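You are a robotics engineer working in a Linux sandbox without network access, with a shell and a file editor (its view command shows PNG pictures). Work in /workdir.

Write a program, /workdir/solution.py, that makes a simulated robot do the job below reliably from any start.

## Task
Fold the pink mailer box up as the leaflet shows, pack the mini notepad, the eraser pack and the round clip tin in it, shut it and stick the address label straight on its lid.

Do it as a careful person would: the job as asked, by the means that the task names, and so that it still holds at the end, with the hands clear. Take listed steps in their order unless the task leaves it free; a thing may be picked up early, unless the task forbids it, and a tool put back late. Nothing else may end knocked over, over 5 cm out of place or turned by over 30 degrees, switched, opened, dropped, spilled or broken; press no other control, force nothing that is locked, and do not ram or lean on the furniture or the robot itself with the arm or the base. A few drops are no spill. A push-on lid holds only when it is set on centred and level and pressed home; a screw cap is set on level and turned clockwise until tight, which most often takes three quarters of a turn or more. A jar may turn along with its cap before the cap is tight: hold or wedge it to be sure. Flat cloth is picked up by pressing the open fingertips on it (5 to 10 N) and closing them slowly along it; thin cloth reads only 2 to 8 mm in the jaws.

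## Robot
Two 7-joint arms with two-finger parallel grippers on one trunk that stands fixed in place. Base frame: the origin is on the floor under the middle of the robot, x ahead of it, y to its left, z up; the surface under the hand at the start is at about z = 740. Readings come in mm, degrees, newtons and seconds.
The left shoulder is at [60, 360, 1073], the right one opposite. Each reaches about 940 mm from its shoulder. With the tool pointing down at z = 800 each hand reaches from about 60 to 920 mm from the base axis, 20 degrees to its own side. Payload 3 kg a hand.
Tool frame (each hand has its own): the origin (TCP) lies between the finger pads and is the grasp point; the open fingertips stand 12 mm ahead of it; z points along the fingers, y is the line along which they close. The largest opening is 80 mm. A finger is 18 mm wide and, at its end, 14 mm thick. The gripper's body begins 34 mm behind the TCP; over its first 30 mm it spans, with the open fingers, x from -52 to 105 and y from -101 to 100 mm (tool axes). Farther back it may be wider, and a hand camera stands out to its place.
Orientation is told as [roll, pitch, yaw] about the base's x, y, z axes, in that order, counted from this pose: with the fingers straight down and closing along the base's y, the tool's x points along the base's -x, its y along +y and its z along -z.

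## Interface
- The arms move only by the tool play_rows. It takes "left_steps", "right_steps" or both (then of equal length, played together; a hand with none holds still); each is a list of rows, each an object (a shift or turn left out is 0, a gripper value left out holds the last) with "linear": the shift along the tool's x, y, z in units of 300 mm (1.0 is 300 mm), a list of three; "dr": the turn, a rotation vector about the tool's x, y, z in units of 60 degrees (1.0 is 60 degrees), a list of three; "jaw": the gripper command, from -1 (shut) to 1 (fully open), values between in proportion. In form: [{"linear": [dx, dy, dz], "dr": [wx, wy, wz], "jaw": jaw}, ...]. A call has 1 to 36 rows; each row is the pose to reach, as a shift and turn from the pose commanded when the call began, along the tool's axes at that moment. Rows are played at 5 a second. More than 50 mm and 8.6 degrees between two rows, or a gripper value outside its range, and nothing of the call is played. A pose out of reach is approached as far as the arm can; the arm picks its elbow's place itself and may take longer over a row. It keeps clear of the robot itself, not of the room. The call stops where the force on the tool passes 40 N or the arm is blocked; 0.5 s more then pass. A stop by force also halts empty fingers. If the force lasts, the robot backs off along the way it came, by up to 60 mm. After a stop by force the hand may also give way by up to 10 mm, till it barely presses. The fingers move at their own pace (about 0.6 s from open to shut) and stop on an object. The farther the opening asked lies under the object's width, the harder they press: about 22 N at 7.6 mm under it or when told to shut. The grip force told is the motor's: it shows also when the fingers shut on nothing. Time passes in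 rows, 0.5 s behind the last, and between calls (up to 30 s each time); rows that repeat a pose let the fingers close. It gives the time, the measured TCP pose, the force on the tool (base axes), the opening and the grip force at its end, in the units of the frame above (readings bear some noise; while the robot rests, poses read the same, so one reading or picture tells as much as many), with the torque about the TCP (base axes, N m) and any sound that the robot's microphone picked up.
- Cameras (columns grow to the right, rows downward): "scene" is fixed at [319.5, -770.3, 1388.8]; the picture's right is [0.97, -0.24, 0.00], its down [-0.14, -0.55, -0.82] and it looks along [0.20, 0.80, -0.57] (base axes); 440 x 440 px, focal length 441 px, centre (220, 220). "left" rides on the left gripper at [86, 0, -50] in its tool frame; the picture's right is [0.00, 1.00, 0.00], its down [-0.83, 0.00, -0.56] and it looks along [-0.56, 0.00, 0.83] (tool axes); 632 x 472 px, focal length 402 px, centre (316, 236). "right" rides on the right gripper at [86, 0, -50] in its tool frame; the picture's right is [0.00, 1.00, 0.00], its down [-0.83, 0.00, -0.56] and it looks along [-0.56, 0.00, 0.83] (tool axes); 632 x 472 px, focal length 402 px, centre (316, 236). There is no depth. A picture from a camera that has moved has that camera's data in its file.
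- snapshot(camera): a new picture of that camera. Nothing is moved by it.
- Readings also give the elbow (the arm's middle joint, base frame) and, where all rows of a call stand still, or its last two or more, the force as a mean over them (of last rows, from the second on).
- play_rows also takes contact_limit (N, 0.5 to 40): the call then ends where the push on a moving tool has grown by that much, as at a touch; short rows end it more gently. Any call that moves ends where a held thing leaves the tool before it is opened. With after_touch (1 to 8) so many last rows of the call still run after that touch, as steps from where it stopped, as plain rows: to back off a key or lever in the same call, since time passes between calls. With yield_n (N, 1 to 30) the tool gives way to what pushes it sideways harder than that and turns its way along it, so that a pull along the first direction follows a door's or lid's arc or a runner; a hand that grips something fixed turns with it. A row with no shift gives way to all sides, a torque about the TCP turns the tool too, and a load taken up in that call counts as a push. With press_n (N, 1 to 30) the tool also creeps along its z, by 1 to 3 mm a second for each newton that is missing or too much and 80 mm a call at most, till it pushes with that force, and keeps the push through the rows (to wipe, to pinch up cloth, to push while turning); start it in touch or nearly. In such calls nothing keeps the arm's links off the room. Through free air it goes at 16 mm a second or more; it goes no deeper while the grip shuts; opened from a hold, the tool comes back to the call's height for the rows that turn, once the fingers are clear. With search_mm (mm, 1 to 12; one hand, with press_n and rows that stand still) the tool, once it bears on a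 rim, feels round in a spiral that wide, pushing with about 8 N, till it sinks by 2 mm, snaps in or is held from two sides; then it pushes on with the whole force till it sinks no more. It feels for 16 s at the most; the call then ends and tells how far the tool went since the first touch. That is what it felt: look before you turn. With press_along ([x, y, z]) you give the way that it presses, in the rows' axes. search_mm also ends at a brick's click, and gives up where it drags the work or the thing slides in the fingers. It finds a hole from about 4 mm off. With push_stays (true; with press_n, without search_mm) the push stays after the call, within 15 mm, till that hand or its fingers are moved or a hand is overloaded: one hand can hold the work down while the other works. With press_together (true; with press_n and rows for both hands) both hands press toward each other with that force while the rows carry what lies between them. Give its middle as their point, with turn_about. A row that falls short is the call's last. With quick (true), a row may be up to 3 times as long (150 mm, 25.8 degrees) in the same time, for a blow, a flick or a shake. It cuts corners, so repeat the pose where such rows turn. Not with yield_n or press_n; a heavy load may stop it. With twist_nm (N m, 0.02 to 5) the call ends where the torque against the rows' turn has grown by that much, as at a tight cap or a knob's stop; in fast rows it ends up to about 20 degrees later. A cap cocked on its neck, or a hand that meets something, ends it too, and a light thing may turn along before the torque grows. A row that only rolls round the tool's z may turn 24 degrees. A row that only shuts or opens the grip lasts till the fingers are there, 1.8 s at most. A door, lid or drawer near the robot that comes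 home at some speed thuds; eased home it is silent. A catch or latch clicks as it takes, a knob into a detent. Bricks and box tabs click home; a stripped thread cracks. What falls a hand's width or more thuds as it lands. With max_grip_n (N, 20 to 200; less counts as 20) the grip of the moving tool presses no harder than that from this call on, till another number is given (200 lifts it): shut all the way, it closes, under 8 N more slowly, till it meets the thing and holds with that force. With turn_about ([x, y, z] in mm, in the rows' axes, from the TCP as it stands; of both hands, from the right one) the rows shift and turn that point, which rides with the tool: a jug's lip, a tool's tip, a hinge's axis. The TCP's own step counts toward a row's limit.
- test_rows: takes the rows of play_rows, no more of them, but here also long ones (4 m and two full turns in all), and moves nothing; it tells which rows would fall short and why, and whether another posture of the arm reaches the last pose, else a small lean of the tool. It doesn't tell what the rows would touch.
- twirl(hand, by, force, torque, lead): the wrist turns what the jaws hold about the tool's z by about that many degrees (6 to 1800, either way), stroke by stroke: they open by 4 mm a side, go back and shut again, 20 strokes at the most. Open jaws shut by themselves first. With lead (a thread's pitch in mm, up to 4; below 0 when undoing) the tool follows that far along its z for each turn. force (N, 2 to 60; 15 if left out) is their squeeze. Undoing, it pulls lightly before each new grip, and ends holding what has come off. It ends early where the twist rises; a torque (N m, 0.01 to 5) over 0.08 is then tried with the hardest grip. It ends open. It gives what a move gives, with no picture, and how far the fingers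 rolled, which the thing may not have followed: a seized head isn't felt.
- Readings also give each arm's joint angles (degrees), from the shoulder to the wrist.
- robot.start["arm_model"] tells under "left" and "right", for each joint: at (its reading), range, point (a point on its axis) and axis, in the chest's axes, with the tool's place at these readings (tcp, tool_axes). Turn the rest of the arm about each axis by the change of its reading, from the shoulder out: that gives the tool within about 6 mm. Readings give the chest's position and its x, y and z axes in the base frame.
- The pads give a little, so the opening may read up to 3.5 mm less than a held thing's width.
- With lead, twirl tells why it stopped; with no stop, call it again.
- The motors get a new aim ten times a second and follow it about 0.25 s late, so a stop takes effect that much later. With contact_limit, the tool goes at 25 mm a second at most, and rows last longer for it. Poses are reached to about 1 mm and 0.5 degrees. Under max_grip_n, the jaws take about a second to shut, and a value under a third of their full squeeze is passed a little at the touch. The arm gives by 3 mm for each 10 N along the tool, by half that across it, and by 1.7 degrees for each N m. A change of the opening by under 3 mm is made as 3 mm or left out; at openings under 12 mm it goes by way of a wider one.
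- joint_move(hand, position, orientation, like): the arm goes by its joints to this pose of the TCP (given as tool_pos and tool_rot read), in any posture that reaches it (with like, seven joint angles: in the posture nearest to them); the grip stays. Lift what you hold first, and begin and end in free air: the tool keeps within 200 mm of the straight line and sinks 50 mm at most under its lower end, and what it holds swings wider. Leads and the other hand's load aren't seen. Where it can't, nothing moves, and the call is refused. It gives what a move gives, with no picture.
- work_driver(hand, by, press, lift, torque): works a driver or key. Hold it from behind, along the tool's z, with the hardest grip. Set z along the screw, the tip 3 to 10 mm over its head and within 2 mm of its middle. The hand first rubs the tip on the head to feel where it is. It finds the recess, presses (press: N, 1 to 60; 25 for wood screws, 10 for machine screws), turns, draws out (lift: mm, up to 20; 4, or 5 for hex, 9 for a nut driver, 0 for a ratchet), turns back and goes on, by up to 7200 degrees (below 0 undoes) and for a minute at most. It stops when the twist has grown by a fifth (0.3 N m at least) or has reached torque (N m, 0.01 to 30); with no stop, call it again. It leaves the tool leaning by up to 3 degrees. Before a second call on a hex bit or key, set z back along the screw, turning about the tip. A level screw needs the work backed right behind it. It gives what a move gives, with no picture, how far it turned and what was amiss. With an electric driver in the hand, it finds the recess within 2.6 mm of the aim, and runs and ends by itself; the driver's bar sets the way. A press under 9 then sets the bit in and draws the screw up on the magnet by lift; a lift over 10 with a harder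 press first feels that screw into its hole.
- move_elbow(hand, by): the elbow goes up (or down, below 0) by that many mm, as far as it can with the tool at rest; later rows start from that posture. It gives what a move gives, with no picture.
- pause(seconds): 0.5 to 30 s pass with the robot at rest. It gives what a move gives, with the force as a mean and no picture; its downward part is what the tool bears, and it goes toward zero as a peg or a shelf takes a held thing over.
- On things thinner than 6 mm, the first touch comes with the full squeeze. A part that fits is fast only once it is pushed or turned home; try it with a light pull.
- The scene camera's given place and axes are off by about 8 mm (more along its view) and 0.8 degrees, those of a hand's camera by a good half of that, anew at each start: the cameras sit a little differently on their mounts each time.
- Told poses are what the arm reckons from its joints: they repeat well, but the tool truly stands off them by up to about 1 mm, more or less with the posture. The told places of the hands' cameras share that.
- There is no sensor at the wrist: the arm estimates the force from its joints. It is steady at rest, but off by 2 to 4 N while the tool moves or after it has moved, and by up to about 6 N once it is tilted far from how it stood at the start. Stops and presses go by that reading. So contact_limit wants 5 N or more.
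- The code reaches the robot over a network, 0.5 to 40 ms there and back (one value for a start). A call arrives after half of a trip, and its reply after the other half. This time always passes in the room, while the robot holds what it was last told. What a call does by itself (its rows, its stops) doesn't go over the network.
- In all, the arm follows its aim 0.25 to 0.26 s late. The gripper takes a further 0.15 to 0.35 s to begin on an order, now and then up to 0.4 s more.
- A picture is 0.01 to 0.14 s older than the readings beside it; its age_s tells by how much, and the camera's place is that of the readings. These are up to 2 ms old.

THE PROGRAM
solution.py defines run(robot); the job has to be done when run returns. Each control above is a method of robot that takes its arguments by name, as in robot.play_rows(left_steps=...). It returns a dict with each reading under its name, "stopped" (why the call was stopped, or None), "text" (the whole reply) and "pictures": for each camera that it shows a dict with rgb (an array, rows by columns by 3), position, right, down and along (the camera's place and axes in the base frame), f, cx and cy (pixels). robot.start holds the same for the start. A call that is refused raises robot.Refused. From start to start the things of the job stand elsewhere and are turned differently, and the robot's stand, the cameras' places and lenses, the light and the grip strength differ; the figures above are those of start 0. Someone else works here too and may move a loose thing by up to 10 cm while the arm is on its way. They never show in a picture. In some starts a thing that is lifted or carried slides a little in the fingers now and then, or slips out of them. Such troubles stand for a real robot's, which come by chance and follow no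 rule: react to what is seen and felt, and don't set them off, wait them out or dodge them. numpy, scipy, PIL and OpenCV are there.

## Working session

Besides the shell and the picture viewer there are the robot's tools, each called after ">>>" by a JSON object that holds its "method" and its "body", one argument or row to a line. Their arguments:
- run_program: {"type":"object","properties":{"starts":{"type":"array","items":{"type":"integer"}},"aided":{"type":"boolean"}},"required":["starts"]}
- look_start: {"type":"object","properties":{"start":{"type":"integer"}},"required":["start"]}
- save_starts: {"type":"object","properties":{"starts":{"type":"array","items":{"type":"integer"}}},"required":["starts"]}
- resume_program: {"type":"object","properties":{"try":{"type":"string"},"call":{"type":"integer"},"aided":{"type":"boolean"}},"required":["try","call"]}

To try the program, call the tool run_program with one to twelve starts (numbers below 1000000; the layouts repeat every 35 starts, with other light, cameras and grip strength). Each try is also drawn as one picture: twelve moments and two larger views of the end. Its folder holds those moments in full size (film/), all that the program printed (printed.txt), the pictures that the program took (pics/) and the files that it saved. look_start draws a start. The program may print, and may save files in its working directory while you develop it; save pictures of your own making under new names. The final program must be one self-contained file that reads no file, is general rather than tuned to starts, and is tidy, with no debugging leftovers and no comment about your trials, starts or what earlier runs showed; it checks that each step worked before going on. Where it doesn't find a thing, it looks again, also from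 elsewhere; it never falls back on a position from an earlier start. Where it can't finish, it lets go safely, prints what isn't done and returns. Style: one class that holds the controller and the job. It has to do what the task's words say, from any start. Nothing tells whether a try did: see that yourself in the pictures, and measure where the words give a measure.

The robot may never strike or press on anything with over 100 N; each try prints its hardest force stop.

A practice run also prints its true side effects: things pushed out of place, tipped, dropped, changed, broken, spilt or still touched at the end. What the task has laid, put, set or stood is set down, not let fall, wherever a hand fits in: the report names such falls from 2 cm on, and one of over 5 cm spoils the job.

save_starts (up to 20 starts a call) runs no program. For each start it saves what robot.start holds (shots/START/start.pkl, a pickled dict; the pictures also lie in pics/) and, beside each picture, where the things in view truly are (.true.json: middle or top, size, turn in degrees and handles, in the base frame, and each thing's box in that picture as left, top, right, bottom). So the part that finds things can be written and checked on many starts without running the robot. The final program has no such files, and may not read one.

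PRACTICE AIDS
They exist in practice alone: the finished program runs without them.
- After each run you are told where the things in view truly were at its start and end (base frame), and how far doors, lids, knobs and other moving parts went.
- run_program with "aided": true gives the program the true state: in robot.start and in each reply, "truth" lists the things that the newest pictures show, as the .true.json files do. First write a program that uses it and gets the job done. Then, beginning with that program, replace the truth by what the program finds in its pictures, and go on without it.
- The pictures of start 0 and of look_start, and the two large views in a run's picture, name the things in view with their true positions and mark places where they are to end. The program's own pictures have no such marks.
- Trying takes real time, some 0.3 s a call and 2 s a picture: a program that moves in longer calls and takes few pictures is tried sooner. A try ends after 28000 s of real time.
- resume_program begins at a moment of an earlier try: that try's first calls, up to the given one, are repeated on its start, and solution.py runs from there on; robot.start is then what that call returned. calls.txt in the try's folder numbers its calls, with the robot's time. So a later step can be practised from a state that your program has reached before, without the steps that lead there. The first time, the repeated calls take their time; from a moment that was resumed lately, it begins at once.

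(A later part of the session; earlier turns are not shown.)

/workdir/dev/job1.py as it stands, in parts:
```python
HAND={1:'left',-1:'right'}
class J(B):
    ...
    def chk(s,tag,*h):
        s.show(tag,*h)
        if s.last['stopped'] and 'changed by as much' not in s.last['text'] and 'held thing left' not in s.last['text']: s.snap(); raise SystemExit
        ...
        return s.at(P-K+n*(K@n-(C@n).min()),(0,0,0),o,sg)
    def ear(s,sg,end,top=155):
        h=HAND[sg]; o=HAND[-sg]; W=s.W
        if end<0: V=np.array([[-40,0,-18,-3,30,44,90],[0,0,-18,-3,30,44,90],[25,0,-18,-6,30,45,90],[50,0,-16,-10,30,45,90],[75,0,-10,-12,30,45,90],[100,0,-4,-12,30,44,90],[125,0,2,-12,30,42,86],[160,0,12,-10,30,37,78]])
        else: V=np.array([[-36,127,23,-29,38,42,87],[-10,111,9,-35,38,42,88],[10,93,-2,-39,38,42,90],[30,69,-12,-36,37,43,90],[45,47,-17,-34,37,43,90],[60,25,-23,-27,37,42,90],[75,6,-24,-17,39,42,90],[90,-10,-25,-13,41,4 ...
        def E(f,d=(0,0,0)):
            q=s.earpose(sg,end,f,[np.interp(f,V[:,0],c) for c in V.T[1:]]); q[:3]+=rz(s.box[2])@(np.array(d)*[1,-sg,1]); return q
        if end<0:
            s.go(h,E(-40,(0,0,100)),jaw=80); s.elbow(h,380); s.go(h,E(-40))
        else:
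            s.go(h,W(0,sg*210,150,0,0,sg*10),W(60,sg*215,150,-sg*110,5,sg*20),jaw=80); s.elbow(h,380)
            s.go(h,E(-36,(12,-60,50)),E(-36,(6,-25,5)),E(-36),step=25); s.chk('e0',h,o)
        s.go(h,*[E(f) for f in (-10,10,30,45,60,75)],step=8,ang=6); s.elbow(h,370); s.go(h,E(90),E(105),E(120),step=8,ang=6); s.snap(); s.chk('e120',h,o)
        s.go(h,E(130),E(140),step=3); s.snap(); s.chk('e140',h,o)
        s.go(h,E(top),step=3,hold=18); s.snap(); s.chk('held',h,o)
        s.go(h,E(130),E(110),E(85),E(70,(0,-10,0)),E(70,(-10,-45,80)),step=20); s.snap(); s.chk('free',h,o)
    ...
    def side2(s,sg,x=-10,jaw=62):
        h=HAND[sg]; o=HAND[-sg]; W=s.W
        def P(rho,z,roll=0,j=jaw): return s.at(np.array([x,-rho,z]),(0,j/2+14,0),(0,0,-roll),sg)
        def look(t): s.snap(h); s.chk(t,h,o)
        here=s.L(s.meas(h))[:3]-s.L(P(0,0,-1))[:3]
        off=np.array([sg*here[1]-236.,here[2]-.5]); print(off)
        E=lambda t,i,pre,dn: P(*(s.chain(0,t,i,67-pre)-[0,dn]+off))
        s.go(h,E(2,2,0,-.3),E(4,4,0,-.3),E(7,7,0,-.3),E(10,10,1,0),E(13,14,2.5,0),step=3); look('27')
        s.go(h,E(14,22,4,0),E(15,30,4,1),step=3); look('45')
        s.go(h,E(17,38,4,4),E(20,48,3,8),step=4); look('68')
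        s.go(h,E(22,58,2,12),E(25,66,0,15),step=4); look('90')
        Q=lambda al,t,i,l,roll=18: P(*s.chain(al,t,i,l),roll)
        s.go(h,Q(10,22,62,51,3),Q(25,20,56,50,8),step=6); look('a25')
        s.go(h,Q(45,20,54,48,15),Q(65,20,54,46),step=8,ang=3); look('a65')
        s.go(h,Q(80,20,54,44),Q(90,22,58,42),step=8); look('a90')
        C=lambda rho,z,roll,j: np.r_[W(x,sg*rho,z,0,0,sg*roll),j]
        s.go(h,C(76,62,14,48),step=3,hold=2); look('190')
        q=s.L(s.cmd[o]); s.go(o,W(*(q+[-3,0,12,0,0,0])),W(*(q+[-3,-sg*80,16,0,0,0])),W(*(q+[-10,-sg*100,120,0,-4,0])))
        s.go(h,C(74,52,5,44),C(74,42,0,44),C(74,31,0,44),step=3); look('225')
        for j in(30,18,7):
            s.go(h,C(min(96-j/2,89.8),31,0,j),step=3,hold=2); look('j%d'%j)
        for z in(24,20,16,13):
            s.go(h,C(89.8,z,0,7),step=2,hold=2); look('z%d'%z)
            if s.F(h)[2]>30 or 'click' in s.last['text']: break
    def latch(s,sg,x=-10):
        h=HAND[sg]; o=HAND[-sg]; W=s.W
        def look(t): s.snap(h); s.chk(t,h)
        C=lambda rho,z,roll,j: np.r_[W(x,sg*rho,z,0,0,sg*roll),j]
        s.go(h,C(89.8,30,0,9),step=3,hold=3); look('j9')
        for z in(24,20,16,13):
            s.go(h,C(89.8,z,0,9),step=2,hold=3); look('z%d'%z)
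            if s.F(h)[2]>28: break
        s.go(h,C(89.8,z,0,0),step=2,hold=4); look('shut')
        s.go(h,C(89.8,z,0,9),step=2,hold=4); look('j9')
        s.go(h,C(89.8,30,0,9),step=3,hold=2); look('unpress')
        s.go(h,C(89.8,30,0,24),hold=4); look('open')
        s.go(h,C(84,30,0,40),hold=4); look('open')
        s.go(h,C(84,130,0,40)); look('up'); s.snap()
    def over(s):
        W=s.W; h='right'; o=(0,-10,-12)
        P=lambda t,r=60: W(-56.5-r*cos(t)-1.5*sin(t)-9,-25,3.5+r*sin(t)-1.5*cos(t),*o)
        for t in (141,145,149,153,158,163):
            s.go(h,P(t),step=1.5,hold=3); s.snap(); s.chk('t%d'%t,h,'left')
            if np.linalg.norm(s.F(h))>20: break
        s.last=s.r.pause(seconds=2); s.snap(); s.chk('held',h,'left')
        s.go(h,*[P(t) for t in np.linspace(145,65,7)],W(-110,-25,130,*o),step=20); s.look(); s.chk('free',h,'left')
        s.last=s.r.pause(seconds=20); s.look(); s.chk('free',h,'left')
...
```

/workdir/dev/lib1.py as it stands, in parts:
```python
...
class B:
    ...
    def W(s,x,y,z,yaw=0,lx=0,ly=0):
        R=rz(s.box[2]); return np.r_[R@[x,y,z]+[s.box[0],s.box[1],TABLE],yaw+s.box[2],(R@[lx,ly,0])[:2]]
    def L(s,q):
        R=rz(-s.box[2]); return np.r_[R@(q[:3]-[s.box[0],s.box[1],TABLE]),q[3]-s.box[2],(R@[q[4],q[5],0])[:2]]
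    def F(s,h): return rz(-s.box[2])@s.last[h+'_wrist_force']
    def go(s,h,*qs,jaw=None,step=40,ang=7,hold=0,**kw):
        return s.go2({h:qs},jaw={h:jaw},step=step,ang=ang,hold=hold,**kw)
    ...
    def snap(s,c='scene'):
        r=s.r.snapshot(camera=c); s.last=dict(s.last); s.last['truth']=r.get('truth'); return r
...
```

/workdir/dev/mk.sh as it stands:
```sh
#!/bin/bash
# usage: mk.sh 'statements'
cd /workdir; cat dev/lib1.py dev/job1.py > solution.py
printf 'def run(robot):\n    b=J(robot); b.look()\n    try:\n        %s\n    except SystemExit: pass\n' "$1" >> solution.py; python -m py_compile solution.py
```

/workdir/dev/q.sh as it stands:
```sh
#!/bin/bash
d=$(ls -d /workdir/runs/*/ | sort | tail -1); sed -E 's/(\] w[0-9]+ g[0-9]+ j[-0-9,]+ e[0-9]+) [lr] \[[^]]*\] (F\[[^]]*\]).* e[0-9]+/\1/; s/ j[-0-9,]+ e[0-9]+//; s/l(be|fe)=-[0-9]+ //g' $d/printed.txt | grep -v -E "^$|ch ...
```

>>> {"method": "resume_program", "body": {
  "try": "048_start0",
  "call": 160,
  "aided": true
}}

```text
start 0: the program ran to its end; ended at 328 s after 32 calls; force stops 0; side effects: order box right side is still touched; order box right inner is still touched; order box right roll is still touched; picture: runs/055_start0/film.png
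truly, at the start (base frame, mm): pink mailer box middle [461.0, -8.0, 741.0], turned -100.0 degrees; mini notepad middle [459.0, 330.0, 748.0], turned -101.0 degrees; pink mailer box inside top [464.0, -9.0, 743.0], turned -100.0 degrees; eraser pack middle [623.0, 186.0, 748.0], turned -102.0 degrees; round clip tin middle [407.0, 236.0, 748.0], turned 23.0 degrees; address label middle [624.0, -355.0, 815.0], turned -104.0 degrees; pink mailer box right lid wing middle [619.0, -146.0, 741.0], turned to 0.0 degrees (shut 90.0, open 0.0); pink mailer box right back ear middle [528.0, -137.0, 741.0], turned to 0.0 degrees (shut 90.0, open 0.0); pink mailer box lid middle [638.0, -40.0, 741.0], turned to -0.0 degrees (shut 90.0, open 0.0); pink mailer box right outer wall middle [438.0, -134.0, 741.0], turned to -0.0 degrees (shut 90.0, open 0.0); pink mailer box back wall middle [550.0, -24.0, 741.0], turned to -0.0 degrees (shut 90.0, open 0.0); pink mailer box right wall top middle [431.0, -171.0, 741.0], turned to 0.0 degrees (shut 90.0, open 0.0); label feeder middle [666.0, -365.0, 777.0], turned -104.0 degrees; pink mailer box right inner wall middle [424.0, -208.0, 741.0], turned to 0.0 degrees (shut 90.0, open 0.0); pink mailer box tuck flap middle [722.0, -56.0, 741.0], turned to -0.0 degrees (shut 90.0, open 0.0); pink mailer box right front ear middle [352.0, -105.0, 741.0], turned to -0.0 degrees (shut 90.0, open 0.0)
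truly, at the end (base frame, mm): pink mailer box middle [445.0, -9.0, 742.0], turned -101.0 degrees; eraser pack middle [623.0, 186.0, 748.0], turned -102.0 degrees; address label middle [624.0, -355.0, 815.0], turned -104.0 degrees; pink mailer box right inner wall middle [428.0, -94.0, 779.0], turned to 114.5 degrees (shut 90.0, open 0.0); pink mailer box right outer wall middle [427.0, -100.0, 776.0], turned to 90.3 degrees (shut 90.0, open 0.0); pink mailer box right front ear middle [396.0, -91.0, 775.0], turned to 90.0 degrees (shut 90.0, open 0.0); pink mailer box right wall top middle [428.0, -97.0, 812.0], turned to 64.5 degrees (shut 90.0, open 0.0); pink mailer box front wall middle [388.0, 2.0, 776.0], turned to 88.3 degrees (shut 90.0, open 0.0); pink mailer box right lid wing middle [480.0, -126.0, 865.0], turned to 0.1 degrees (shut 90.0, open 0.0); pink mailer box back wall middle [502.0, -20.0, 777.0], turned to 87.8 degrees (shut 90.0, open 0.0); pink mailer box left inner wall middle [484.0, 191.0, 744.0], turned to 0.3 degrees (shut 90.0, open 0.0); pink mailer box left front ear middle [402.0, 115.0, 776.0], turned to -18.4 degrees (shut 90.0, open 0.0); pink mailer box lid middle [501.0, -20.0, 866.0], turned to 4.2 degrees (shut 90.0, open 0.0); pink mailer box left outer wall middle [469.0, 117.0, 743.0], turned to 0.0 degrees (shut 90.0, open 0.0); pink mailer box left back ear middle [532.0, 90.0, 775.0], turned to -19.8 degrees (shut 90.0, open 0.0); pink mailer box tuck flap middle [497.0, -20.0, 951.0], turned to 1.1 degrees (shut 90.0, open 0.0)
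truly, parts that move: pink mailer box right lid wing turns from 90 (shut) to 0 (open) degrees: 0 at the start, 0 to 0.1 on the way, 0.1 at the end; pink mailer box right back ear turns from 90 (shut) to 0 (open) degrees: 0 at the start, -18.5 to 151.4 on the way, 89.9 at the end; pink mailer box lid turns from 90 (shut) to 0 (open) degrees: -0 at the start, -0 to 4.2 on the way, 4.2 at the end; pink mailer box right outer wall turns from 90 (shut) to 0 (open) degrees: -0 at the start, -0.1 to 90.4 on the way, 90.3 at the end; pink mailer box back wall turns from 90 (shut) to 0 (open) degrees: -0 at the start, -0 to 92.3 on the way, 87.8 at the end; pink mailer box right wall top turns from 90 (shut) to 0 (open) degrees: 0 at the start, 0 to 64.5 on the way, 64.5 at the end; pink mailer box right inner wall turns from 90 (shut) to 0 (open) degrees: 0 at the start, 0 to 140.5 on the way, 114.5 at the end; pink mailer box tuck flap turns from 90 (shut) to 0 (open) degrees: -0 at the start, -0 to 1.1 on the way, 1.1 at the end
9 0 -1.1] w62 g0 j98,78,-22 e398 l [-11.5 99 3.2 -0.9 -0 0] F[-0.9 3.7 24.9] w76 g0 j-74,39,71 e505 bw=89 fw=88 lbe=-20 lfe=-18 rbe=87 rfe=91 riw=76 row=20 rwt=9 box[443 -9.0 741],-11,0
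308.9 a65 r [-10.7 -130 88 -0 -0 -18.0] F[0.5 1.3 -1.0] w62 g0 j105,78,-20 e416 l [-11.5 99 3.2 -0.9 -0 0] F[-0.8 3.1 24.8] w76 g0 j-74,39,71 e505 fw=88 lbe=-20 lfe=-18 rbe=87 rfe=91 riw=82 row=52 rwt=10 box[443 -9.0 741],-11,0
310.8 a90 r [-10.6 -90 72 -0 -0 -18.0] F[-2.0 0.9 0.5] w62 g0 j107,76,-16 e407 l [-11.5 99 3.2 -0.9 -0 0] F[-1.0 3.2 25.2] w76 g0 j-74,39,71 e505 fw=88 lbe=-20 lfe=-18 rbe=88 rfe=91 riw=90 row=74 rwt=10 box[443 -9.0 741],-11,0
313.2 190 r [-10.4 -76 64 0 -0 -15.1] F[-1.5 -5.6 6.0] w48 g0 j105,75,-13 e400 l [-11.4 99 3.1 -0.9 -0 0] F[-0.6 3.7 24.8] w76 g0 j-73,39,71 e505 bw=88 fw=88 lbe=-20 lfe=-18 rbe=89 rfe=91 riw=96 row=85 rwt=9 box[443 -9.0 741],-11,0
318.3 225 r [-10.5 -72 32 -0 0 -0] F[-0.4 0.5 0] w44 g0 j94,74,-2 e364 l [-22.5 199 113 -1.0 -3.8 0] F[0.9 1.0 -1.1] w76 g0 j-58,36,52 e597 bw=88 fw=88 lbe=-20 lfe=-18 rbe=89 rfe=89 riw=131 row=88 rwt=9 box[444 -6.0 741],-11,0
319.9 j30 r [-10.7 -78 31 -0 0 -0.3] F[-0.6 3.4 3.1] w30 g2 j94,74,-3 e365 l [-22.5 199 113 -1.0 -3.8 0] F[0.7 1.0 -1.1] w76 g0 j-58,36,52 e597 bw=88 fw=88 lbe=-20 lfe=-18 rbe=90 rfe=90 riw=140 row=90 rwt=10 box[444 -8.0 742],-11,0
321.9 j18 r [-10.1 -85 31 0 0 -0] F[-1.9 2.3 -0] w20 g7 j94,74,-4 e366 l [-22.5 199 113 -1.0 -3.8 0] F[0.7 0.9 -1.1] w76 g0 j-58,36,52 e597 bw=88 fw=88 lbe=-20 lfe=-18 rbe=90 rfe=90 riw=133 row=90 rwt=30 box[444 -10.0 741],-11,0
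323.1 j7 r [-10.2 -87 31 0 -0 -0.3] F[-2.0 1.1 0.6] w15 g15 j95,73,-4 e366 l [-22.5 199 113 -1.0 -3.8 0] F[0.8 1.0 -1.1] w76 g0 j-58,36,52 e597 bw=88 fw=88 lbe=-20 lfe=-18 rbe=90 rfe=90 riw=130 row=90 rwt=39 box[444 -10.0 741],-11,0
324.9 z24 r [-10.1 -89 29.6 0 0 -0] F[-5.0 -4.1 14.7] w10 g10 j95,74,-5 e362 l [-22.6 199 114 -1.0 -3.9 0] F[0.7 0.9 -1.1] w76 g0 j-58,36,52 e597 bw=88 fw=88 lbe=-20 lfe=-18 rbe=90 rfe=90 riw=123 row=90 rwt=54 box[445 -9.0 741],-11,0
326.2 z20 r [-9.8 -89 29.1 -0 -0.3 0] F[-5.0 -5.7 23.4] w10 g10 j95,74,-4 e361 l [-22.7 199 114 -1.0 -3.9 0] F[0.8 0.9 -1.0] w76 g0 j-58,36,52 e597 bw=88 fw=88 lbe=-20 lfe=-18 rbe=90 rfe=90 riw=121 row=90 rwt=58 box[445 -9.0 741],-11,0
327.6 z16 r [-9.4 -89 28.4 -0 -0.6 0.4] F[-7.3 -6.2 33] w10 g10 j95,73,-4 e360 l [-22.8 199 114 -1.0 -3.9 0] F[0.7 0.9 -1.1] w76 g0 j-58,36,52 e597 bw=88 fw=88 lbe=-20 lfe=-18 rbe=90 rfe=90 riw=114 row=90 rwt=64 box[445 -9.0 742],-11,0
```

```bash
cd /workdir; dev/q.sh 1 9
```

```text
[-0.6  0.3]
298.2 27 r [-10.3 -273 32 -0 0 0] F[-0.5 -8.1 2.5] w60 g0 bw=89 fw=88 rbe=87 riw=14 rwt=13 box[443 -9.0 741],-11,0
300.4 45 r [-10.3 -260 48 -0 -0 -0.3] F[-1.9 -8.6 7.7] w60 g0 bw=89 fw=88 rbe=87 riw=33 rwt=12 box[443 -9.0 741],-11,0
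302.4 68 r [-9.8 -237 56 0 -0 -0.3] F[-1.0 -0.4 2.3] w62 g0 bw=89 fw=88 rbe=87 riw=60 rwt=11 box[443 -9.0 741],-11,0
304.5 90 r [-10.0 -211 57 0 -0 -0] F[-1.5 -1.5 1.3] w62 g0 bw=89 fw=88 rbe=87 riw=84 rwt=10 box[443 -9.0 741],-11,0
306.3 a25 r [-10.7 -195 79 0 -0 -8.0] F[-0.9 0 -1.1] w62 g0 bw=89 fw=88 rbe=87 rfe=91 riw=76 row=20 rwt=9 box[443 -9.0 741],-11,0
308.9 a65 r [-10.7 -130 88 -0 -0 -18.0] F[0.5 1.3 -1.0] w62 g0 fw=88 rbe=87 rfe=91 riw=82 row=52 rwt=10 box[443 -9.0 741],-11,0
310.8 a90 r [-10.6 -90 72 -0 -0 -18.0] F[-2.0 0.9 0.5] w62 g0 fw=88 rbe=88 rfe=91 riw=90 row=74 rwt=10 box[443 -9.0 741],-11,0
313.2 190 r [-10.4 -76 64 0 -0 -15.1] F[-1.5 -5.6 6.0] w48 g0 bw=88 fw=88 rbe=89 rfe=91 riw=96 row=85 rwt=9 box[443 -9.0 741],-11,0
```

```bash
cd /workdir; awk '$2>319 && $2<324' runs/055_start0/calls.txt; python - <<'E'
s=open('dev/job1.py').read()
a=s.index("    def latch("); b=s.index("    def over(")
s=s[:a]+"""    def latch(s,sg,x=-10):
        h=HAND[sg]; o=HAND[-sg]; W=s.W
        def look(t): s.snap(h); s.chk(t,h)
        C=lambda rho,z,roll,j: np.r_[W(x,sg*rho,z,0,0,sg*roll),j]
        done=False
        for k in range(3):
            s.go(h,C(89.8,31,0,0),step=3,hold=4); look('shut')
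            s.go(h,C(89.8,31,0,9),step=3,hold=4); look('j9')
            for z in(24,20,17,15):
                s.go(h,C(89.8,z,0,9),step=2,hold=2); done='click' in s.last['text']; look('z%d'%z)
                if s.F(h)[2]>30 or done: break
            s.go(h,C(89.8,31,0,9),step=3,hold=2); done|='click' in s.last['text']
            if done: break
        s.go(h,C(89.8,31,0,24),hold=4); look('open')
        s.go(h,C(84,31,0,40),hold=4);
        s.go(h,C(84,130,0,40)); look('up'); s.snap()
"""+s[b:]
open('dev/job1.py','w').write(s)
E
dev/mk.sh "b.latch(-1)"
```

```text
181 319.9 s play_rows
182 319.9 s snapshot
183 321.9 s play_rows
184 322.0 s snapshot
185 323.1 s play_rows
186 323.1 s snapshot
```

>>> {"method": "resume_program", "body": {
  "try": "055_start0",
  "call": 183,
  "aided": true
}}

```text
start 0: the program ran to its end; ended at 360 s after 46 calls; force stops 0; side effects: none; picture: runs/056_start0/film.png
truly, at the start (base frame, mm): pink mailer box middle [461.0, -8.0, 741.0], turned -100.0 degrees; mini notepad middle [459.0, 330.0, 748.0], turned -101.0 degrees; pink mailer box inside top [464.0, -9.0, 743.0], turned -100.0 degrees; eraser pack middle [623.0, 186.0, 748.0], turned -102.0 degrees; round clip tin middle [407.0, 236.0, 748.0], turned 23.0 degrees; address label middle [624.0, -355.0, 815.0], turned -104.0 degrees; pink mailer box right lid wing middle [619.0, -146.0, 741.0], turned to 0.0 degrees (shut 90.0, open 0.0); pink mailer box right back ear middle [528.0, -137.0, 741.0], turned to 0.0 degrees (shut 90.0, open 0.0); pink mailer box lid middle [638.0, -40.0, 741.0], turned to -0.0 degrees (shut 90.0, open 0.0); pink mailer box right outer wall middle [438.0, -134.0, 741.0], turned to -0.0 degrees (shut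 90.0, open 0.0); pink mailer box back wall middle [550.0, -24.0, 741.0], turned to -0.0 degrees (shut 90.0, open 0.0); pink mailer box right wall top middle [431.0, -171.0, 741.0], turned to 0.0 degrees (shut 90.0, open 0.0); label feeder middle [666.0, -365.0, 777.0], turned -104.0 degrees; pink mailer box right inner wall middle [424.0, -208.0, 741.0], turned to 0.0 degrees (shut 90.0, open 0.0); pink mailer box tuck flap middle [722.0, -56.0, 741.0], turned to -0.0 degrees (shut 90.0, open 0.0); pink mailer box right front ear middle [352.0, -105.0, 741.0], turned to -0.0 degrees (shut 90.0, open 0.0)
truly, at the end (base frame, mm): pink mailer box middle [447.0, 4.0, 741.0], turned -100.0 degrees; pink mailer box inside top [451.0, 3.0, 743.0], turned -100.0 degrees; eraser pack middle [623.0, 186.0, 748.0], turned -102.0 degrees; round clip tin middle [396.0, 239.0, 748.0], turned 25.0 degrees; address label middle [624.0, -355.0, 815.0], turned -104.0 degrees; pink mailer box right inner wall middle [429.0, -97.0, 810.0], turned to 76.5 degrees (shut 90.0, open 0.0); pink mailer box right lid wing middle [488.0, -113.0, 865.0], turned to 0.1 degrees (shut 90.0, open 0.0); pink mailer box right wall top middle [423.0, -130.0, 799.0], turned to 39.1 degrees (shut 90.0, open 0.0); pink mailer box right front ear middle [399.0, -80.0, 775.0], turned to 88.6 degrees (shut 90.0, open 0.0); pink mailer box left lid wing middle [526.0, 99.0, 865.0], turned to 0.1 degrees (shut 90.0, open 0.0); pink mailer box right outer wall middle [427.0, -109.0, 769.0], turned to 51.6 degrees (shut 90.0, open 0.0); pink mailer box right back ear middle [464.0, -92.0, 776.0], turned to 87.1 degrees (shut 90.0, open 0.0); pink mailer box lid middle [507.0, -7.0, 865.0], turned to 4.2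 degrees (shut 90.0, open 0.0); pink mailer box left front ear middle [402.0, 127.0, 774.0], turned to -18.4 degrees (shut 90.0, open 0.0); pink mailer box left inner wall middle [482.0, 204.0, 743.0], turned to 1.0 degrees (shut 90.0, open 0.0); pink mailer box left outer wall middle [469.0, 130.0, 742.0], turned to 0.3 degrees (shut 90.0, open 0.0)
truly, parts that move: pink mailer box right lid wing turns from 90 (shut) to 0 (open) degrees: 0 at the start, 0 to 0.1 on the way, 0.1 at the end; pink mailer box right back ear turns from 90 (shut) to 0 (open) degrees: 0 at the start, 0 to 90.1 on the way, 87.1 at the end; pink mailer box lid turns from 90 (shut) to 0 (open) degrees: -0 at the start, -0 to 4.2 on the way, 4.2 at the end; pink mailer box right outer wall turns from 90 (shut) to 0 (open) degrees: -0 at the start, -0.1 to 90.4 on the way, 51.6 at the end; pink mailer box back wall turns from 90 (shut) to 0 (open) degrees: -0 at the start, -0 to 88.7 on the way, 86 at the end; pink mailer box right wall top turns from 90 (shut) to 0 (open) degrees: 0 at the start, 0 to 69.9 on the way, 39.1 at the end; pink mailer box right inner wall turns from 90 (shut) to 0 (open) degrees: 0 at the start, 0 to 140.5 on the way, 76.5 at the end; pink mailer box tuck flap turns from 90 (shut) to 0 (open) degrees: -0 at the start, -0 to 1.1 on the way, 1 at the end
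5 r [-9.6 -90 27.8 -0 -0.7 0.3] F[-8.6 -1.3 32] w12 g6 j95,73,-4 e360 bw=88 fw=88 lbe=-20 lfe=-18 ld=4 rfe=90 riw=108 row=90 rwt=70 box[445 -10.0 742],-11,0
   | stopped in row 8 (right hand): the held thing left the tool; the commanded pose is now the measured one
334.9 shut r [-10.4 -89 31 0 0 0] F[-0.8 1.6 0] w9 g22 j94,74,-5 e365 bw=88 fw=88 lbe=-20 lfe=-18 ld=4 rfe=90 riw=116 row=90 rwt=63 box[444 -10.0 743],-11,1
336.5 j9 r [-10.4 -89 31 -0 0 -0] F[-1.4 1.4 0] w10 g3 j94,74,-5 e366 bw=88 fw=88 lbe=-20 lfe=-18 ld=4 rfe=90 riw=121 row=90 rwt=57 box[445 -11.0 742],-11,0
338.3 z24 r [-9.9 -90 28.5 0 -0 -0] F[-3.3 0.4 12.1] w10 g3 j95,73,-5 e364 bw=88 fw=88 lbe=-20 lfe=-18 ld=4 rfe=90 riw=116 row=90 rwt=62 box[445 -11.0 742],-11,0
339.6 z20 r [-9.6 -90 27.9 0 -0.5 -0] F[-5.4 0.6 20.0] w11 g4 j95,73,-5 e364 bw=88 fw=88 lbe=-20 lfe=-18 ld=4 rfe=90 riw=109 row=90 rwt=70 box[445 -11.0 742],-11,0
341.0 z17 r [-9.5 -90 27.9 0 -0.5 -0] F[-5.2 -0 28.0] w11 g4 j95,73,-5 e364 bw=88 fw=88 lbe=-20 lfe=-18 ld=4 rfe=90 riw=109 row=90 rwt=70 box[445 -11.0 742],-11,0
342.2 z15 r [-9.5 -90 27.8 0 -0.5 -0] F[-6.3 -0.6 33] w11 g4 j95,73,-5 e364 bw=88 fw=88 lbe=-20 lfe=-18 ld=4 rfe=90 riw=109 row=90 rwt=70 box[445 -11.0 742],-11,0
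346.1 shut r [-10.1 -90 31 0 0 0] F[-0.3 1.4 -0] w9 g22 j94,73,-5 e368 bw=88 fw=88 lbe=-20 lfe=-18 ld=4 rfe=90 riw=115 row=90 rwt=65 box[444 -10.0 743],-11,1
347.7 j9 r [-10.2 -90 31 0 0 0] F[-0 1.2 0] w10 g3 j94,73,-5 e368 bw=88 fw=88 lbe=-20 lfe=-18 ld=4 rfe=90 riw=120 row=90 rwt=58 box[444 -10.0 742],-11,0
349.4 z24 r [-9.8 -90 28.7 0 -0 0] F[-2.5 1.2 11.7] w10 g3 j94,73,-5 e367 bw=87 fw=88 lbe=-20 lfe=-18 ld=4 rfe=90 riw=115 row=90 rwt=63 box[444 -11.0 742],-11,0
350.8 z20 r [-9.5 -90 28.0 0 -0.5 0] F[-4.9 0.6 18.7] w10 g3 j95,73,-5 e362 bw=87 fw=88 lbe=-20 lfe=-18 ld=4 rfe=90 riw=109 row=90 rwt=69 box[444 -10.0 742],-11,0
352.2 z17 r [-9.4 -90 27.9 -0 -0.5 0] F[-3.4 0.3 27.7] w11 g4 j95,73,-5 e363 bw=87 fw=88 lbe=-20 lfe=-18 ld=4 rfe=90 riw=109 row=90 rwt=70 box[444 -10.0 742],-11,0
353.3 z15 r [-9.3 -90 27.9 0 -0.5 0] F[-5.4 -0 32] w11 g4 j95,73,-5 e363 bw=87 fw=88 lbe=-20 lfe=-18 ld=4 rfe=90 riw=108 row=90 rwt=70 box[445 -10.0 741],-11,0
357.4 open r [-10.0 -90 31 0 0 0] F[-1.3 3.3 0.7] w24 g1 j94,73,-5 e367 bw=87 fw=88 lbe=-20 lfe=-18 ld=4 rfe=89 riw=108 row=89 rwt=54 box[443 -16.0 741],-11,0
360.2 up r [-10.5 -84 130 0 0 0] F[-1.2 2.6 -0.6] w40 g0 j82,80,-2 e404 fw=88 lbe=-20 lfe=-18 ld=4 rfe=89 riw=76 row=52 rwt=39 box[447 4.0 741],-10,0
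```

```bash
cd /workdir; python - <<'E'
s=open('dev/job1.py').read()
a=s.index("        done=False\n"); b=s.index("        s.go(h,C(89.8,31,0,24),hold=4); look('open')")
s=s[:a]+"""        s.go(h,C(89.8,31,0,0),step=3,hold=3); look('shut')
        done=False
        for k,j in enumerate((9,0,9,0,9,0,9)):
            for n in range(2):
                s.go(h,C(89.8,18,0,j),step=2,hold=4); done|='click' in s.last['text']; look('j%d'%j)
                if done or s.F(h)[2]>18: break
            if done: break
        s.go(h,C(89.8,31,0,j),step=3,hold=2); look('unpress')
"""+s[b:]
open('dev/job1.py','w').write(s)
E
dev/mk.sh "b.latch(-1)"
```

```text
(no output)
```

>>> {"method": "resume_program", "body": {
  "try": "055_start0",
  "call": 183,
  "aided": true
}}

```text
start 0: the program ran to its end; ended at 353 s after 35 calls; force stops 0; side effects: none; picture: runs/057_start0/film.png
truly, at the start (base frame, mm): pink mailer box middle [461.0, -8.0, 741.0], turned -100.0 degrees; mini notepad middle [459.0, 330.0, 748.0], turned -101.0 degrees; pink mailer box inside top [464.0, -9.0, 743.0], turned -100.0 degrees; eraser pack middle [623.0, 186.0, 748.0], turned -102.0 degrees; round clip tin middle [407.0, 236.0, 748.0], turned 23.0 degrees; address label middle [624.0, -355.0, 815.0], turned -104.0 degrees; pink mailer box right lid wing middle [619.0, -146.0, 741.0], turned to 0.0 degrees (shut 90.0, open 0.0); pink mailer box right back ear middle [528.0, -137.0, 741.0], turned to 0.0 degrees (shut 90.0, open 0.0); pink mailer box lid middle [638.0, -40.0, 741.0], turned to -0.0 degrees (shut 90.0, open 0.0); pink mailer box right outer wall middle [438.0, -134.0, 741.0], turned to -0.0 degrees (shut 90.0, open 0.0); pink mailer box back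 wall middle [550.0, -24.0, 741.0], turned to -0.0 degrees (shut 90.0, open 0.0); pink mailer box right wall top middle [431.0, -171.0, 741.0], turned to 0.0 degrees (shut 90.0, open 0.0); label feeder middle [666.0, -365.0, 777.0], turned -104.0 degrees; pink mailer box right inner wall middle [424.0, -208.0, 741.0], turned to 0.0 degrees (shut 90.0, open 0.0); pink mailer box tuck flap middle [722.0, -56.0, 741.0], turned to -0.0 degrees (shut 90.0, open 0.0); pink mailer box right front ear middle [352.0, -105.0, 741.0], turned to -0.0 degrees (shut 90.0, open 0.0)
truly, at the end (base frame, mm): pink mailer box middle [439.0, 14.0, 741.0], turned -101.0 degrees; mini notepad middle [459.0, 330.0, 748.0], turned -101.0 degrees; pink mailer box inside top [443.0, 13.0, 743.0], turned -101.0 degrees; eraser pack middle [623.0, 186.0, 748.0], turned -102.0 degrees; round clip tin middle [396.0, 239.0, 748.0], turned 25.0 degrees; address label middle [624.0, -355.0, 815.0], turned -104.0 degrees; pink mailer box right inner wall middle [419.0, -89.0, 813.0], turned to 77.2 degrees (shut 90.0, open 0.0); pink mailer box right lid wing middle [485.0, -104.0, 865.0], turned to 0.1 degrees (shut 90.0, open 0.0); pink mailer box right wall top middle [413.0, -120.0, 799.0], turned to 33.1 degrees (shut 90.0, open 0.0); pink mailer box left lid wing middle [526.0, 107.0, 865.0], turned to 0.1 degrees (shut 90.0, open 0.0); pink mailer box right back ear middle [457.0, -82.0, 777.0], turned to 87.1 degrees (shut 90.0, open 0.0); pink mailer box right front ear middle [390.0, -68.0, 776.0], turned to 88.6 degrees (shut 90.0, open 0.0); pink mailer box right outer wall middle [417.0, -99.0, 769.0], turned to 51.5 degrees (shut 90.0, open 0.0); pink mailer box left front ear middle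 [397.0, 138.0, 774.0], turned to -18.4 degrees (shut 90.0, open 0.0); pink mailer box left wall top middle [471.0, 177.0, 742.0], turned to 0.9 degrees (shut 90.0, open 0.0); pink mailer box left inner wall middle [478.0, 213.0, 743.0], turned to 0.9 degrees (shut 90.0, open 0.0)
truly, parts that move: pink mailer box right lid wing turns from 90 (shut) to 0 (open) degrees: 0 at the start, 0 to 0.1 on the way, 0.1 at the end; pink mailer box right back ear turns from 90 (shut) to 0 (open) degrees: 0 at the start, 0 to 87.1 on the way, 87.1 at the end; pink mailer box lid turns from 90 (shut) to 0 (open) degrees: -0 at the start, -0 to 4 on the way, 4 at the end; pink mailer box right outer wall turns from 90 (shut) to 0 (open) degrees: -0 at the start, -0 to 90.4 on the way, 51.5 at the end; pink mailer box back wall turns from 90 (shut) to 0 (open) degrees: -0 at the start, -0 to 87.8 on the way, 87.3 at the end; pink mailer box right wall top turns from 90 (shut) to 0 (open) degrees: 0 at the start, 0 to 63.5 on the way, 33.1 at the end; pink mailer box right inner wall turns from 90 (shut) to 0 (open) degrees: 0 at the start, 0 to 132.6 on the way, 77.2 at the end; pink mailer box tuck flap turns from 90 (shut) to 0 (open) degrees: -0 at the start, -0 to -0 on the way, -0 at the end
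324.0 shut r [-10.7 -89 31 0 0 0] F[-1.9 0.5 -1.3] w13 g12 j95,74,-5 e362 bw=88 fw=88 lfe=-18 rfe=90 riw=127 row=90 rwt=45 box[444 -12.0 742],-11,0
326.8 j9 r [-9.9 -90 29.1 -0 -0.5 0.3] F[-9.0 -4.4 28.0] w11 g7 j95,73,-4 e361 bw=88 fw=88 lfe=-18 rfe=90 riw=121 row=90 rwt=56 box[445 -11.0 742],-11,0
328.8 j0 r [-9.8 -91 28.5 -0 -0.5 0.3] F[-7.0 -3.4 27.6] w9 g22 j95,73,-5 e361 bw=88 fw=88 lfe=-18 rfe=90 riw=116 row=90 rwt=64 box[445 -11.0 741],-11,0
331.3 j9 r [-9.8 -91 29.2 -0 -0.5 0] F[-3.1 0.6 3.2] w10 g4 j95,73,-5 e362 bw=88 fw=88 lfe=-18 rfe=90 riw=121 row=90 rwt=57 box[445 -12.0 741],-11,0
332.9 j9 r [-9.7 -91 29.2 -0 -0.5 0] F[-3.0 0.6 2.8] w10 g3 j95,73,-5 e362 bw=88 fw=88 lfe=-18 rfe=90 riw=120 row=90 rwt=58 box[445 -12.0 741],-11,0
334.9 j0 r [-9.7 -91 29.1 -0 -0.5 0.3] F[-2.5 1.9 0] w9 g20 j95,73,-5 e362 bw=88 fw=88 lfe=-18 rfe=90 riw=121 row=90 rwt=59 box[445 -11.0 742],-11,0
336.4 j0 r [-9.7 -91 29.1 -0 -0.5 0.3] F[-2.5 1.8 0] w9 g20 j95,73,-5 e362 bw=88 fw=88 lfe=-18 rfe=90 riw=121 row=90 rwt=59 box[445 -11.0 742],-11,0
338.0 j9 r [-9.7 -91 29.3 -0 -0.5 0] F[-2.6 1.0 2.6] w10 g5 j95,73,-5 e362 bw=88 fw=88 lfe=-18 rfe=90 riw=122 row=90 rwt=56 box[445 -12.0 741],-11,0
339.6 j9 r [-9.7 -91 29.2 -0 -0.5 0.3] F[-2.4 0 2.2] w10 g4 j95,73,-5 e362 bw=88 fw=88 lfe=-18 rfe=90 riw=121 row=90 rwt=57 box[445 -12.0 741],-11,0
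341.5 j0 r [-9.7 -91 29.1 -0 -0.5 0.4] F[-3.0 0.3 2.9] w9 g20 j95,73,-5 e362 bw=88 fw=88 lfe=-18 rfe=90 riw=121 row=90 rwt=59 box[445 -11.0 741],-11,0
343.1 j0 r [-9.7 -91 29.0 -0 -0.5 0.3] F[-2.9 0.3 2.9] w9 g20 j95,73,-5 e362 bw=88 fw=88 lfe=-18 rfe=90 riw=120 row=90 rwt=59 box[445 -11.0 741],-11,0
344.6 j9 r [-9.8 -91 29.3 -0 -0.5 0.3] F[-3.2 -0 2.6] w10 g4 j95,73,-5 e363 bw=88 fw=88 lfe=-18 rfe=90 riw=121 row=90 rwt=56 box[445 -11.0 741],-11,0
346.2 j9 r [-9.8 -91 29.2 -0 -0.5 0.3] F[-3.0 -0.6 2.6] w10 g4 j95,73,-5 e362 bw=88 fw=88 lfe=-18 rfe=90 riw=120 row=90 rwt=58 box[445 -11.0 741],-11,0
348.2 unpress r [-10.7 -89 31 0 0 0.3] F[-2.7 1.0 -1.3] w9 g2 j94,73,-4 e366 bw=88 fw=88 lfe=-18 rfe=90 riw=119 row=90 rwt=61 box[444 -10.0 743],-11,1
350.2 open r [-10.6 -89 31 0 0 0] F[-1.8 2.4 0.3] w24 g0 j94,73,-5 e366 bw=87 fw=88 lfe=-18 rfe=89 riw=113 row=89 rwt=48 box[443 -16.0 741],-11,0
353.4 up r [-10.5 -84 130 -0 -0 0.3] F[-0.9 0.8 0] w40 g0 j82,80,-2 e402 lfe=-18 ld=4 rfe=89 riw=77 row=52 rwt=33 box[439 14.0 741],-11,0
```

```bash
cd /workdir; python - <<'E'
s=open('dev/job1.py').read()
a=s.index("        s.go(h,C(89.8,31,0,0),step=3,hold=3); look('shut')\n        done=False"); b=s.index("        s.go(h,C(89.8,31,0,24),hold=4); look('open')")
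s=s[:a]+"""        s.go(h,C(89.8,31,0,0),step=3,hold=7); look('shut')
        done=False
        for k,j in enumerate((12,7.5,7,6)):
            s.go(h,C(89.8,31,0,j),step=3,hold=6)
            for z in(21,17,14.5):
                s.go(h,C(89.8,z,0,j),step=2,hold=2); done|='click' in s.last['text']; look('j%d'%j)
                if done or s.F(h)[2]>31: break
            s.go(h,C(89.8,31,0,j),step=3)
            if done: break
"""+s[b:]
open('dev/job1.py','w').write(s)
E
dev/mk.sh "b.latch(-1)"; sed -i 's/s\/l(be|fe)=-\[0-9\]+ \/\/g/s\/l(be|fe)=-[0-9]+ \/\/g/' dev/q.sh
```

```text
(no output)
```

>>> {"method": "resume_program", "body": {
  "try": "055_start0",
  "call": 183,
  "aided": true
}}

```text
start 0: the program ran to its end; ended at 346 s after 23 calls; force stops 0; side effects: none; picture: runs/058_start0/film.png
truly, at the start (base frame, mm): pink mailer box middle [461.0, -8.0, 741.0], turned -100.0 degrees; mini notepad middle [459.0, 330.0, 748.0], turned -101.0 degrees; pink mailer box inside top [464.0, -9.0, 743.0], turned -100.0 degrees; eraser pack middle [623.0, 186.0, 748.0], turned -102.0 degrees; round clip tin middle [407.0, 236.0, 748.0], turned 23.0 degrees; address label middle [624.0, -355.0, 815.0], turned -104.0 degrees; pink mailer box right lid wing middle [619.0, -146.0, 741.0], turned to 0.0 degrees (shut 90.0, open 0.0); pink mailer box right back ear middle [528.0, -137.0, 741.0], turned to 0.0 degrees (shut 90.0, open 0.0); pink mailer box lid middle [638.0, -40.0, 741.0], turned to -0.0 degrees (shut 90.0, open 0.0); pink mailer box right outer wall middle [438.0, -134.0, 741.0], turned to -0.0 degrees (shut 90.0, open 0.0); pink mailer box back wall middle [550.0, -24.0, 741.0], turned to -0.0 degrees (shut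 90.0, open 0.0); pink mailer box right wall top middle [431.0, -171.0, 741.0], turned to 0.0 degrees (shut 90.0, open 0.0); label feeder middle [666.0, -365.0, 777.0], turned -104.0 degrees; pink mailer box right inner wall middle [424.0, -208.0, 741.0], turned to 0.0 degrees (shut 90.0, open 0.0); pink mailer box tuck flap middle [722.0, -56.0, 741.0], turned to -0.0 degrees (shut 90.0, open 0.0); pink mailer box right front ear middle [352.0, -105.0, 741.0], turned to -0.0 degrees (shut 90.0, open 0.0)
truly, at the end (base frame, mm): pink mailer box middle [445.0, -11.0, 741.0], turned -101.0 degrees; mini notepad middle [459.0, 330.0, 748.0], turned -101.0 degrees; pink mailer box inside top [449.0, -11.0, 743.0], turned -101.0 degrees; eraser pack middle [623.0, 186.0, 748.0], turned -102.0 degrees; round clip tin middle [396.0, 239.0, 748.0], turned 25.0 degrees; address label middle [624.0, -355.0, 815.0], turned -104.0 degrees; pink mailer box right wall top middle [428.0, -99.0, 811.0], turned to 79.7 degrees (shut 90.0, open 0.0); pink mailer box right lid wing middle [480.0, -127.0, 865.0], turned to 0.1 degrees (shut 90.0, open 0.0); pink mailer box right inner wall middle [428.0, -95.0, 778.0], turned to 99.6 degrees (shut 90.0, open 0.0); pink mailer box right outer wall middle [427.0, -102.0, 776.0], turned to 89.7 degrees (shut 90.0, open 0.0); pink mailer box right front ear middle [396.0, -93.0, 775.0], turned to 89.5 degrees (shut 90.0, open 0.0); pink mailer box lid middle [501.0, -22.0, 865.0], turned to 4.1 degrees (shut 90.0, open 0.0); pink mailer box left lid wing middle [521.0, 84.0, 865.0], turned to 0.1 degrees (shut 90.0, open 0.0); pink mailer box left inner wall middle [484.0, 189.0, 742.0], turned to 0.3 degrees (shut 90.0, open 0.0);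 pink mailer box tuck flap middle [497.0, -21.0, 951.0], turned to 1.0 degrees (shut 90.0, open 0.0); pink mailer box left wall top middle [477.0, 152.0, 742.0], turned to 0.4 degrees (shut 90.0, open 0.0)
truly, parts that move: pink mailer box right lid wing turns from 90 (shut) to 0 (open) degrees: 0 at the start, 0 to 0.1 on the way, 0.1 at the end; pink mailer box right back ear turns from 90 (shut) to 0 (open) degrees: 0 at the start, 0 to 0 on the way, 0 at the end; pink mailer box lid turns from 90 (shut) to 0 (open) degrees: -0 at the start, -0 to 4.1 on the way, 4.1 at the end; pink mailer box right outer wall turns from 90 (shut) to 0 (open) degrees: -0 at the start, -0 to 90.5 on the way, 89.7 at the end; pink mailer box back wall turns from 90 (shut) to 0 (open) degrees: -0 at the start, -0 to 87.9 on the way, 87.9 at the end; pink mailer box right wall top turns from 90 (shut) to 0 (open) degrees: 0 at the start, 0 to 80.9 on the way, 79.7 at the end; pink mailer box right inner wall turns from 90 (shut) to 0 (open) degrees: 0 at the start, 0 to 132.6 on the way, 99.6 at the end; pink mailer box tuck flap turns from 90 (shut) to 0 (open) degrees: -0 at the start, -0 to 1 on the way, 1 at the end
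324.9 shut r [-10.6 -89 31 -0 0 -0] F[-1.7 0.6 -1.4] w10 g20 j95,74,-5 e362 bw=88 fw=88 lfe=-18 rfe=90 riw=125 row=90 rwt=52 box[445 -11.0 742],-11,0
328.8 j12 r [-10.0 -90 29.3 -0 -0.5 0] F[-8.2 -3.3 22.2] w14 g5 j95,73,-5 e361 bw=88 fw=88 lfe=-18 rfe=90 riw=121 row=90 rwt=52 box[444 -12.0 741],-11,0
330.1 j12 r [-10.0 -90 27.6 -0 -0.5 0.4] F[-7.4 -3.7 27.7] w15 g8 j95,73,-4 e360 bw=88 fw=88 lfe=-18 rfe=90 riw=102 row=90 rwt=72 box[445 -12.0 742],-11,1
332.0 j12 r [-9.7 -90 27.4 -0 -0.7 0.6] F[-7.6 -4.4 35] w15 g7 j95,73,-4 e360 bw=88 fw=88 lfe=-18 rfe=90 riw=101 row=90 rwt=73 box[445 -12.0 742],-11,0
   | stopped in row 6 (right hand): the held thing left the tool; the commanded pose is now the measured one
337.9 j7 r [-8.9 -90 28.1 -0 -0.5 0] F[-2.4 -0.4 16.7] w9 g4 j95,73,-5 e364 bw=88 fw=88 lfe=-18 rfe=90 riw=110 row=90 rwt=71 box[446 -10.0 742],-11,0
   | heard: click, click
339.3 j7 r [-9.0 -90 26.7 -0 -0.5 0] F[-3.8 -0.8 23.6] w9 g5 j95,73,-5 e364 bw=88 fw=88 lfe=-18 rfe=90 riw=99 row=90 rwt=81 box[446 -10.0 742],-11,1
343.0 open r [-10.0 -90 31 -0 0 0] F[-1.1 1.8 -0.5] w23 g0 j94,73,-5 e368 bw=88 fw=88 lfe=-18 rfe=90 riw=100 row=90 rwt=80 box[445 -11.0 741],-11,0
345.7 up r [-10.2 -84 130 -0 0 0] F[0 1.8 -0.8] w40 g0 j82,80,-2 e403 ld=4 rfe=90 riw=100 row=90 rwt=80 box[445 -11.0 741],-11,0
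```

```bash
cd /workdir; tail -2 runs/058_start0/calls.txt; python - <<'E'
s=open('dev/job1.py').read()
s=s.replace("def ear(s,sg,end,top=155):","def ear(s,sg,end,top=155,tilt=1):")
s=s.replace("        def E(f,d=(0,0,0)):\n","        V[:,-1]=90-(90-V[:,-1])*tilt\n        def E(f,d=(0,0,0)):\n")
a=s.index("        for j in(30,18,7):"); b=s.index("    def latch(")
s=s[:a]+"""        for j in(30,18):
            s.go(h,C(min(96-j/2,89.8),31,0,j),step=3,hold=2)
        look('j18'); s.latch(sg,x)
    def ridgehold(s,sg):
        h=HAND[sg]; W=s.W
        s.go(h,W(-12,sg*118,130),W(-12,sg*118,34),jaw=80); s.hold(h,W(-12,sg*118,27),25); s.snap(); s.chk('ridge',h)
"""+s[b:]
s=s.replace("q=s.L(s.cmd[o]); s.go(o,W(*(q+[-3,0,12,0,0,0])),W(*(q+[-3,-sg*80,16,0,0,0])),W(*(q+[-10,-sg*100,120,0,-4,0])))",
"""q=s.L(s.cmd[o])
        if q[2]<15: s.go(o,W(*(q+[-3,0,12,0,0,0])),W(*(q+[-3,-sg*80,16,0,0,0])),W(*(q+[-10,-sg*100,120,0,-4,0])))
        else: s.go(o,W(*(q+[-3,0,55,0,0,0])),W(*(q+[-10,-sg*100,100,0,-4,0])))""")
open('dev/job1.py','w').write(s)
E
dev/mk.sh "b.ridgehold(-1); b.ear(1,-1,150,.25); b.ear(1,1,150,.25); b.side(1)"
```

```text
205 345.7 s snapshot
206 345.7 s snapshot
```

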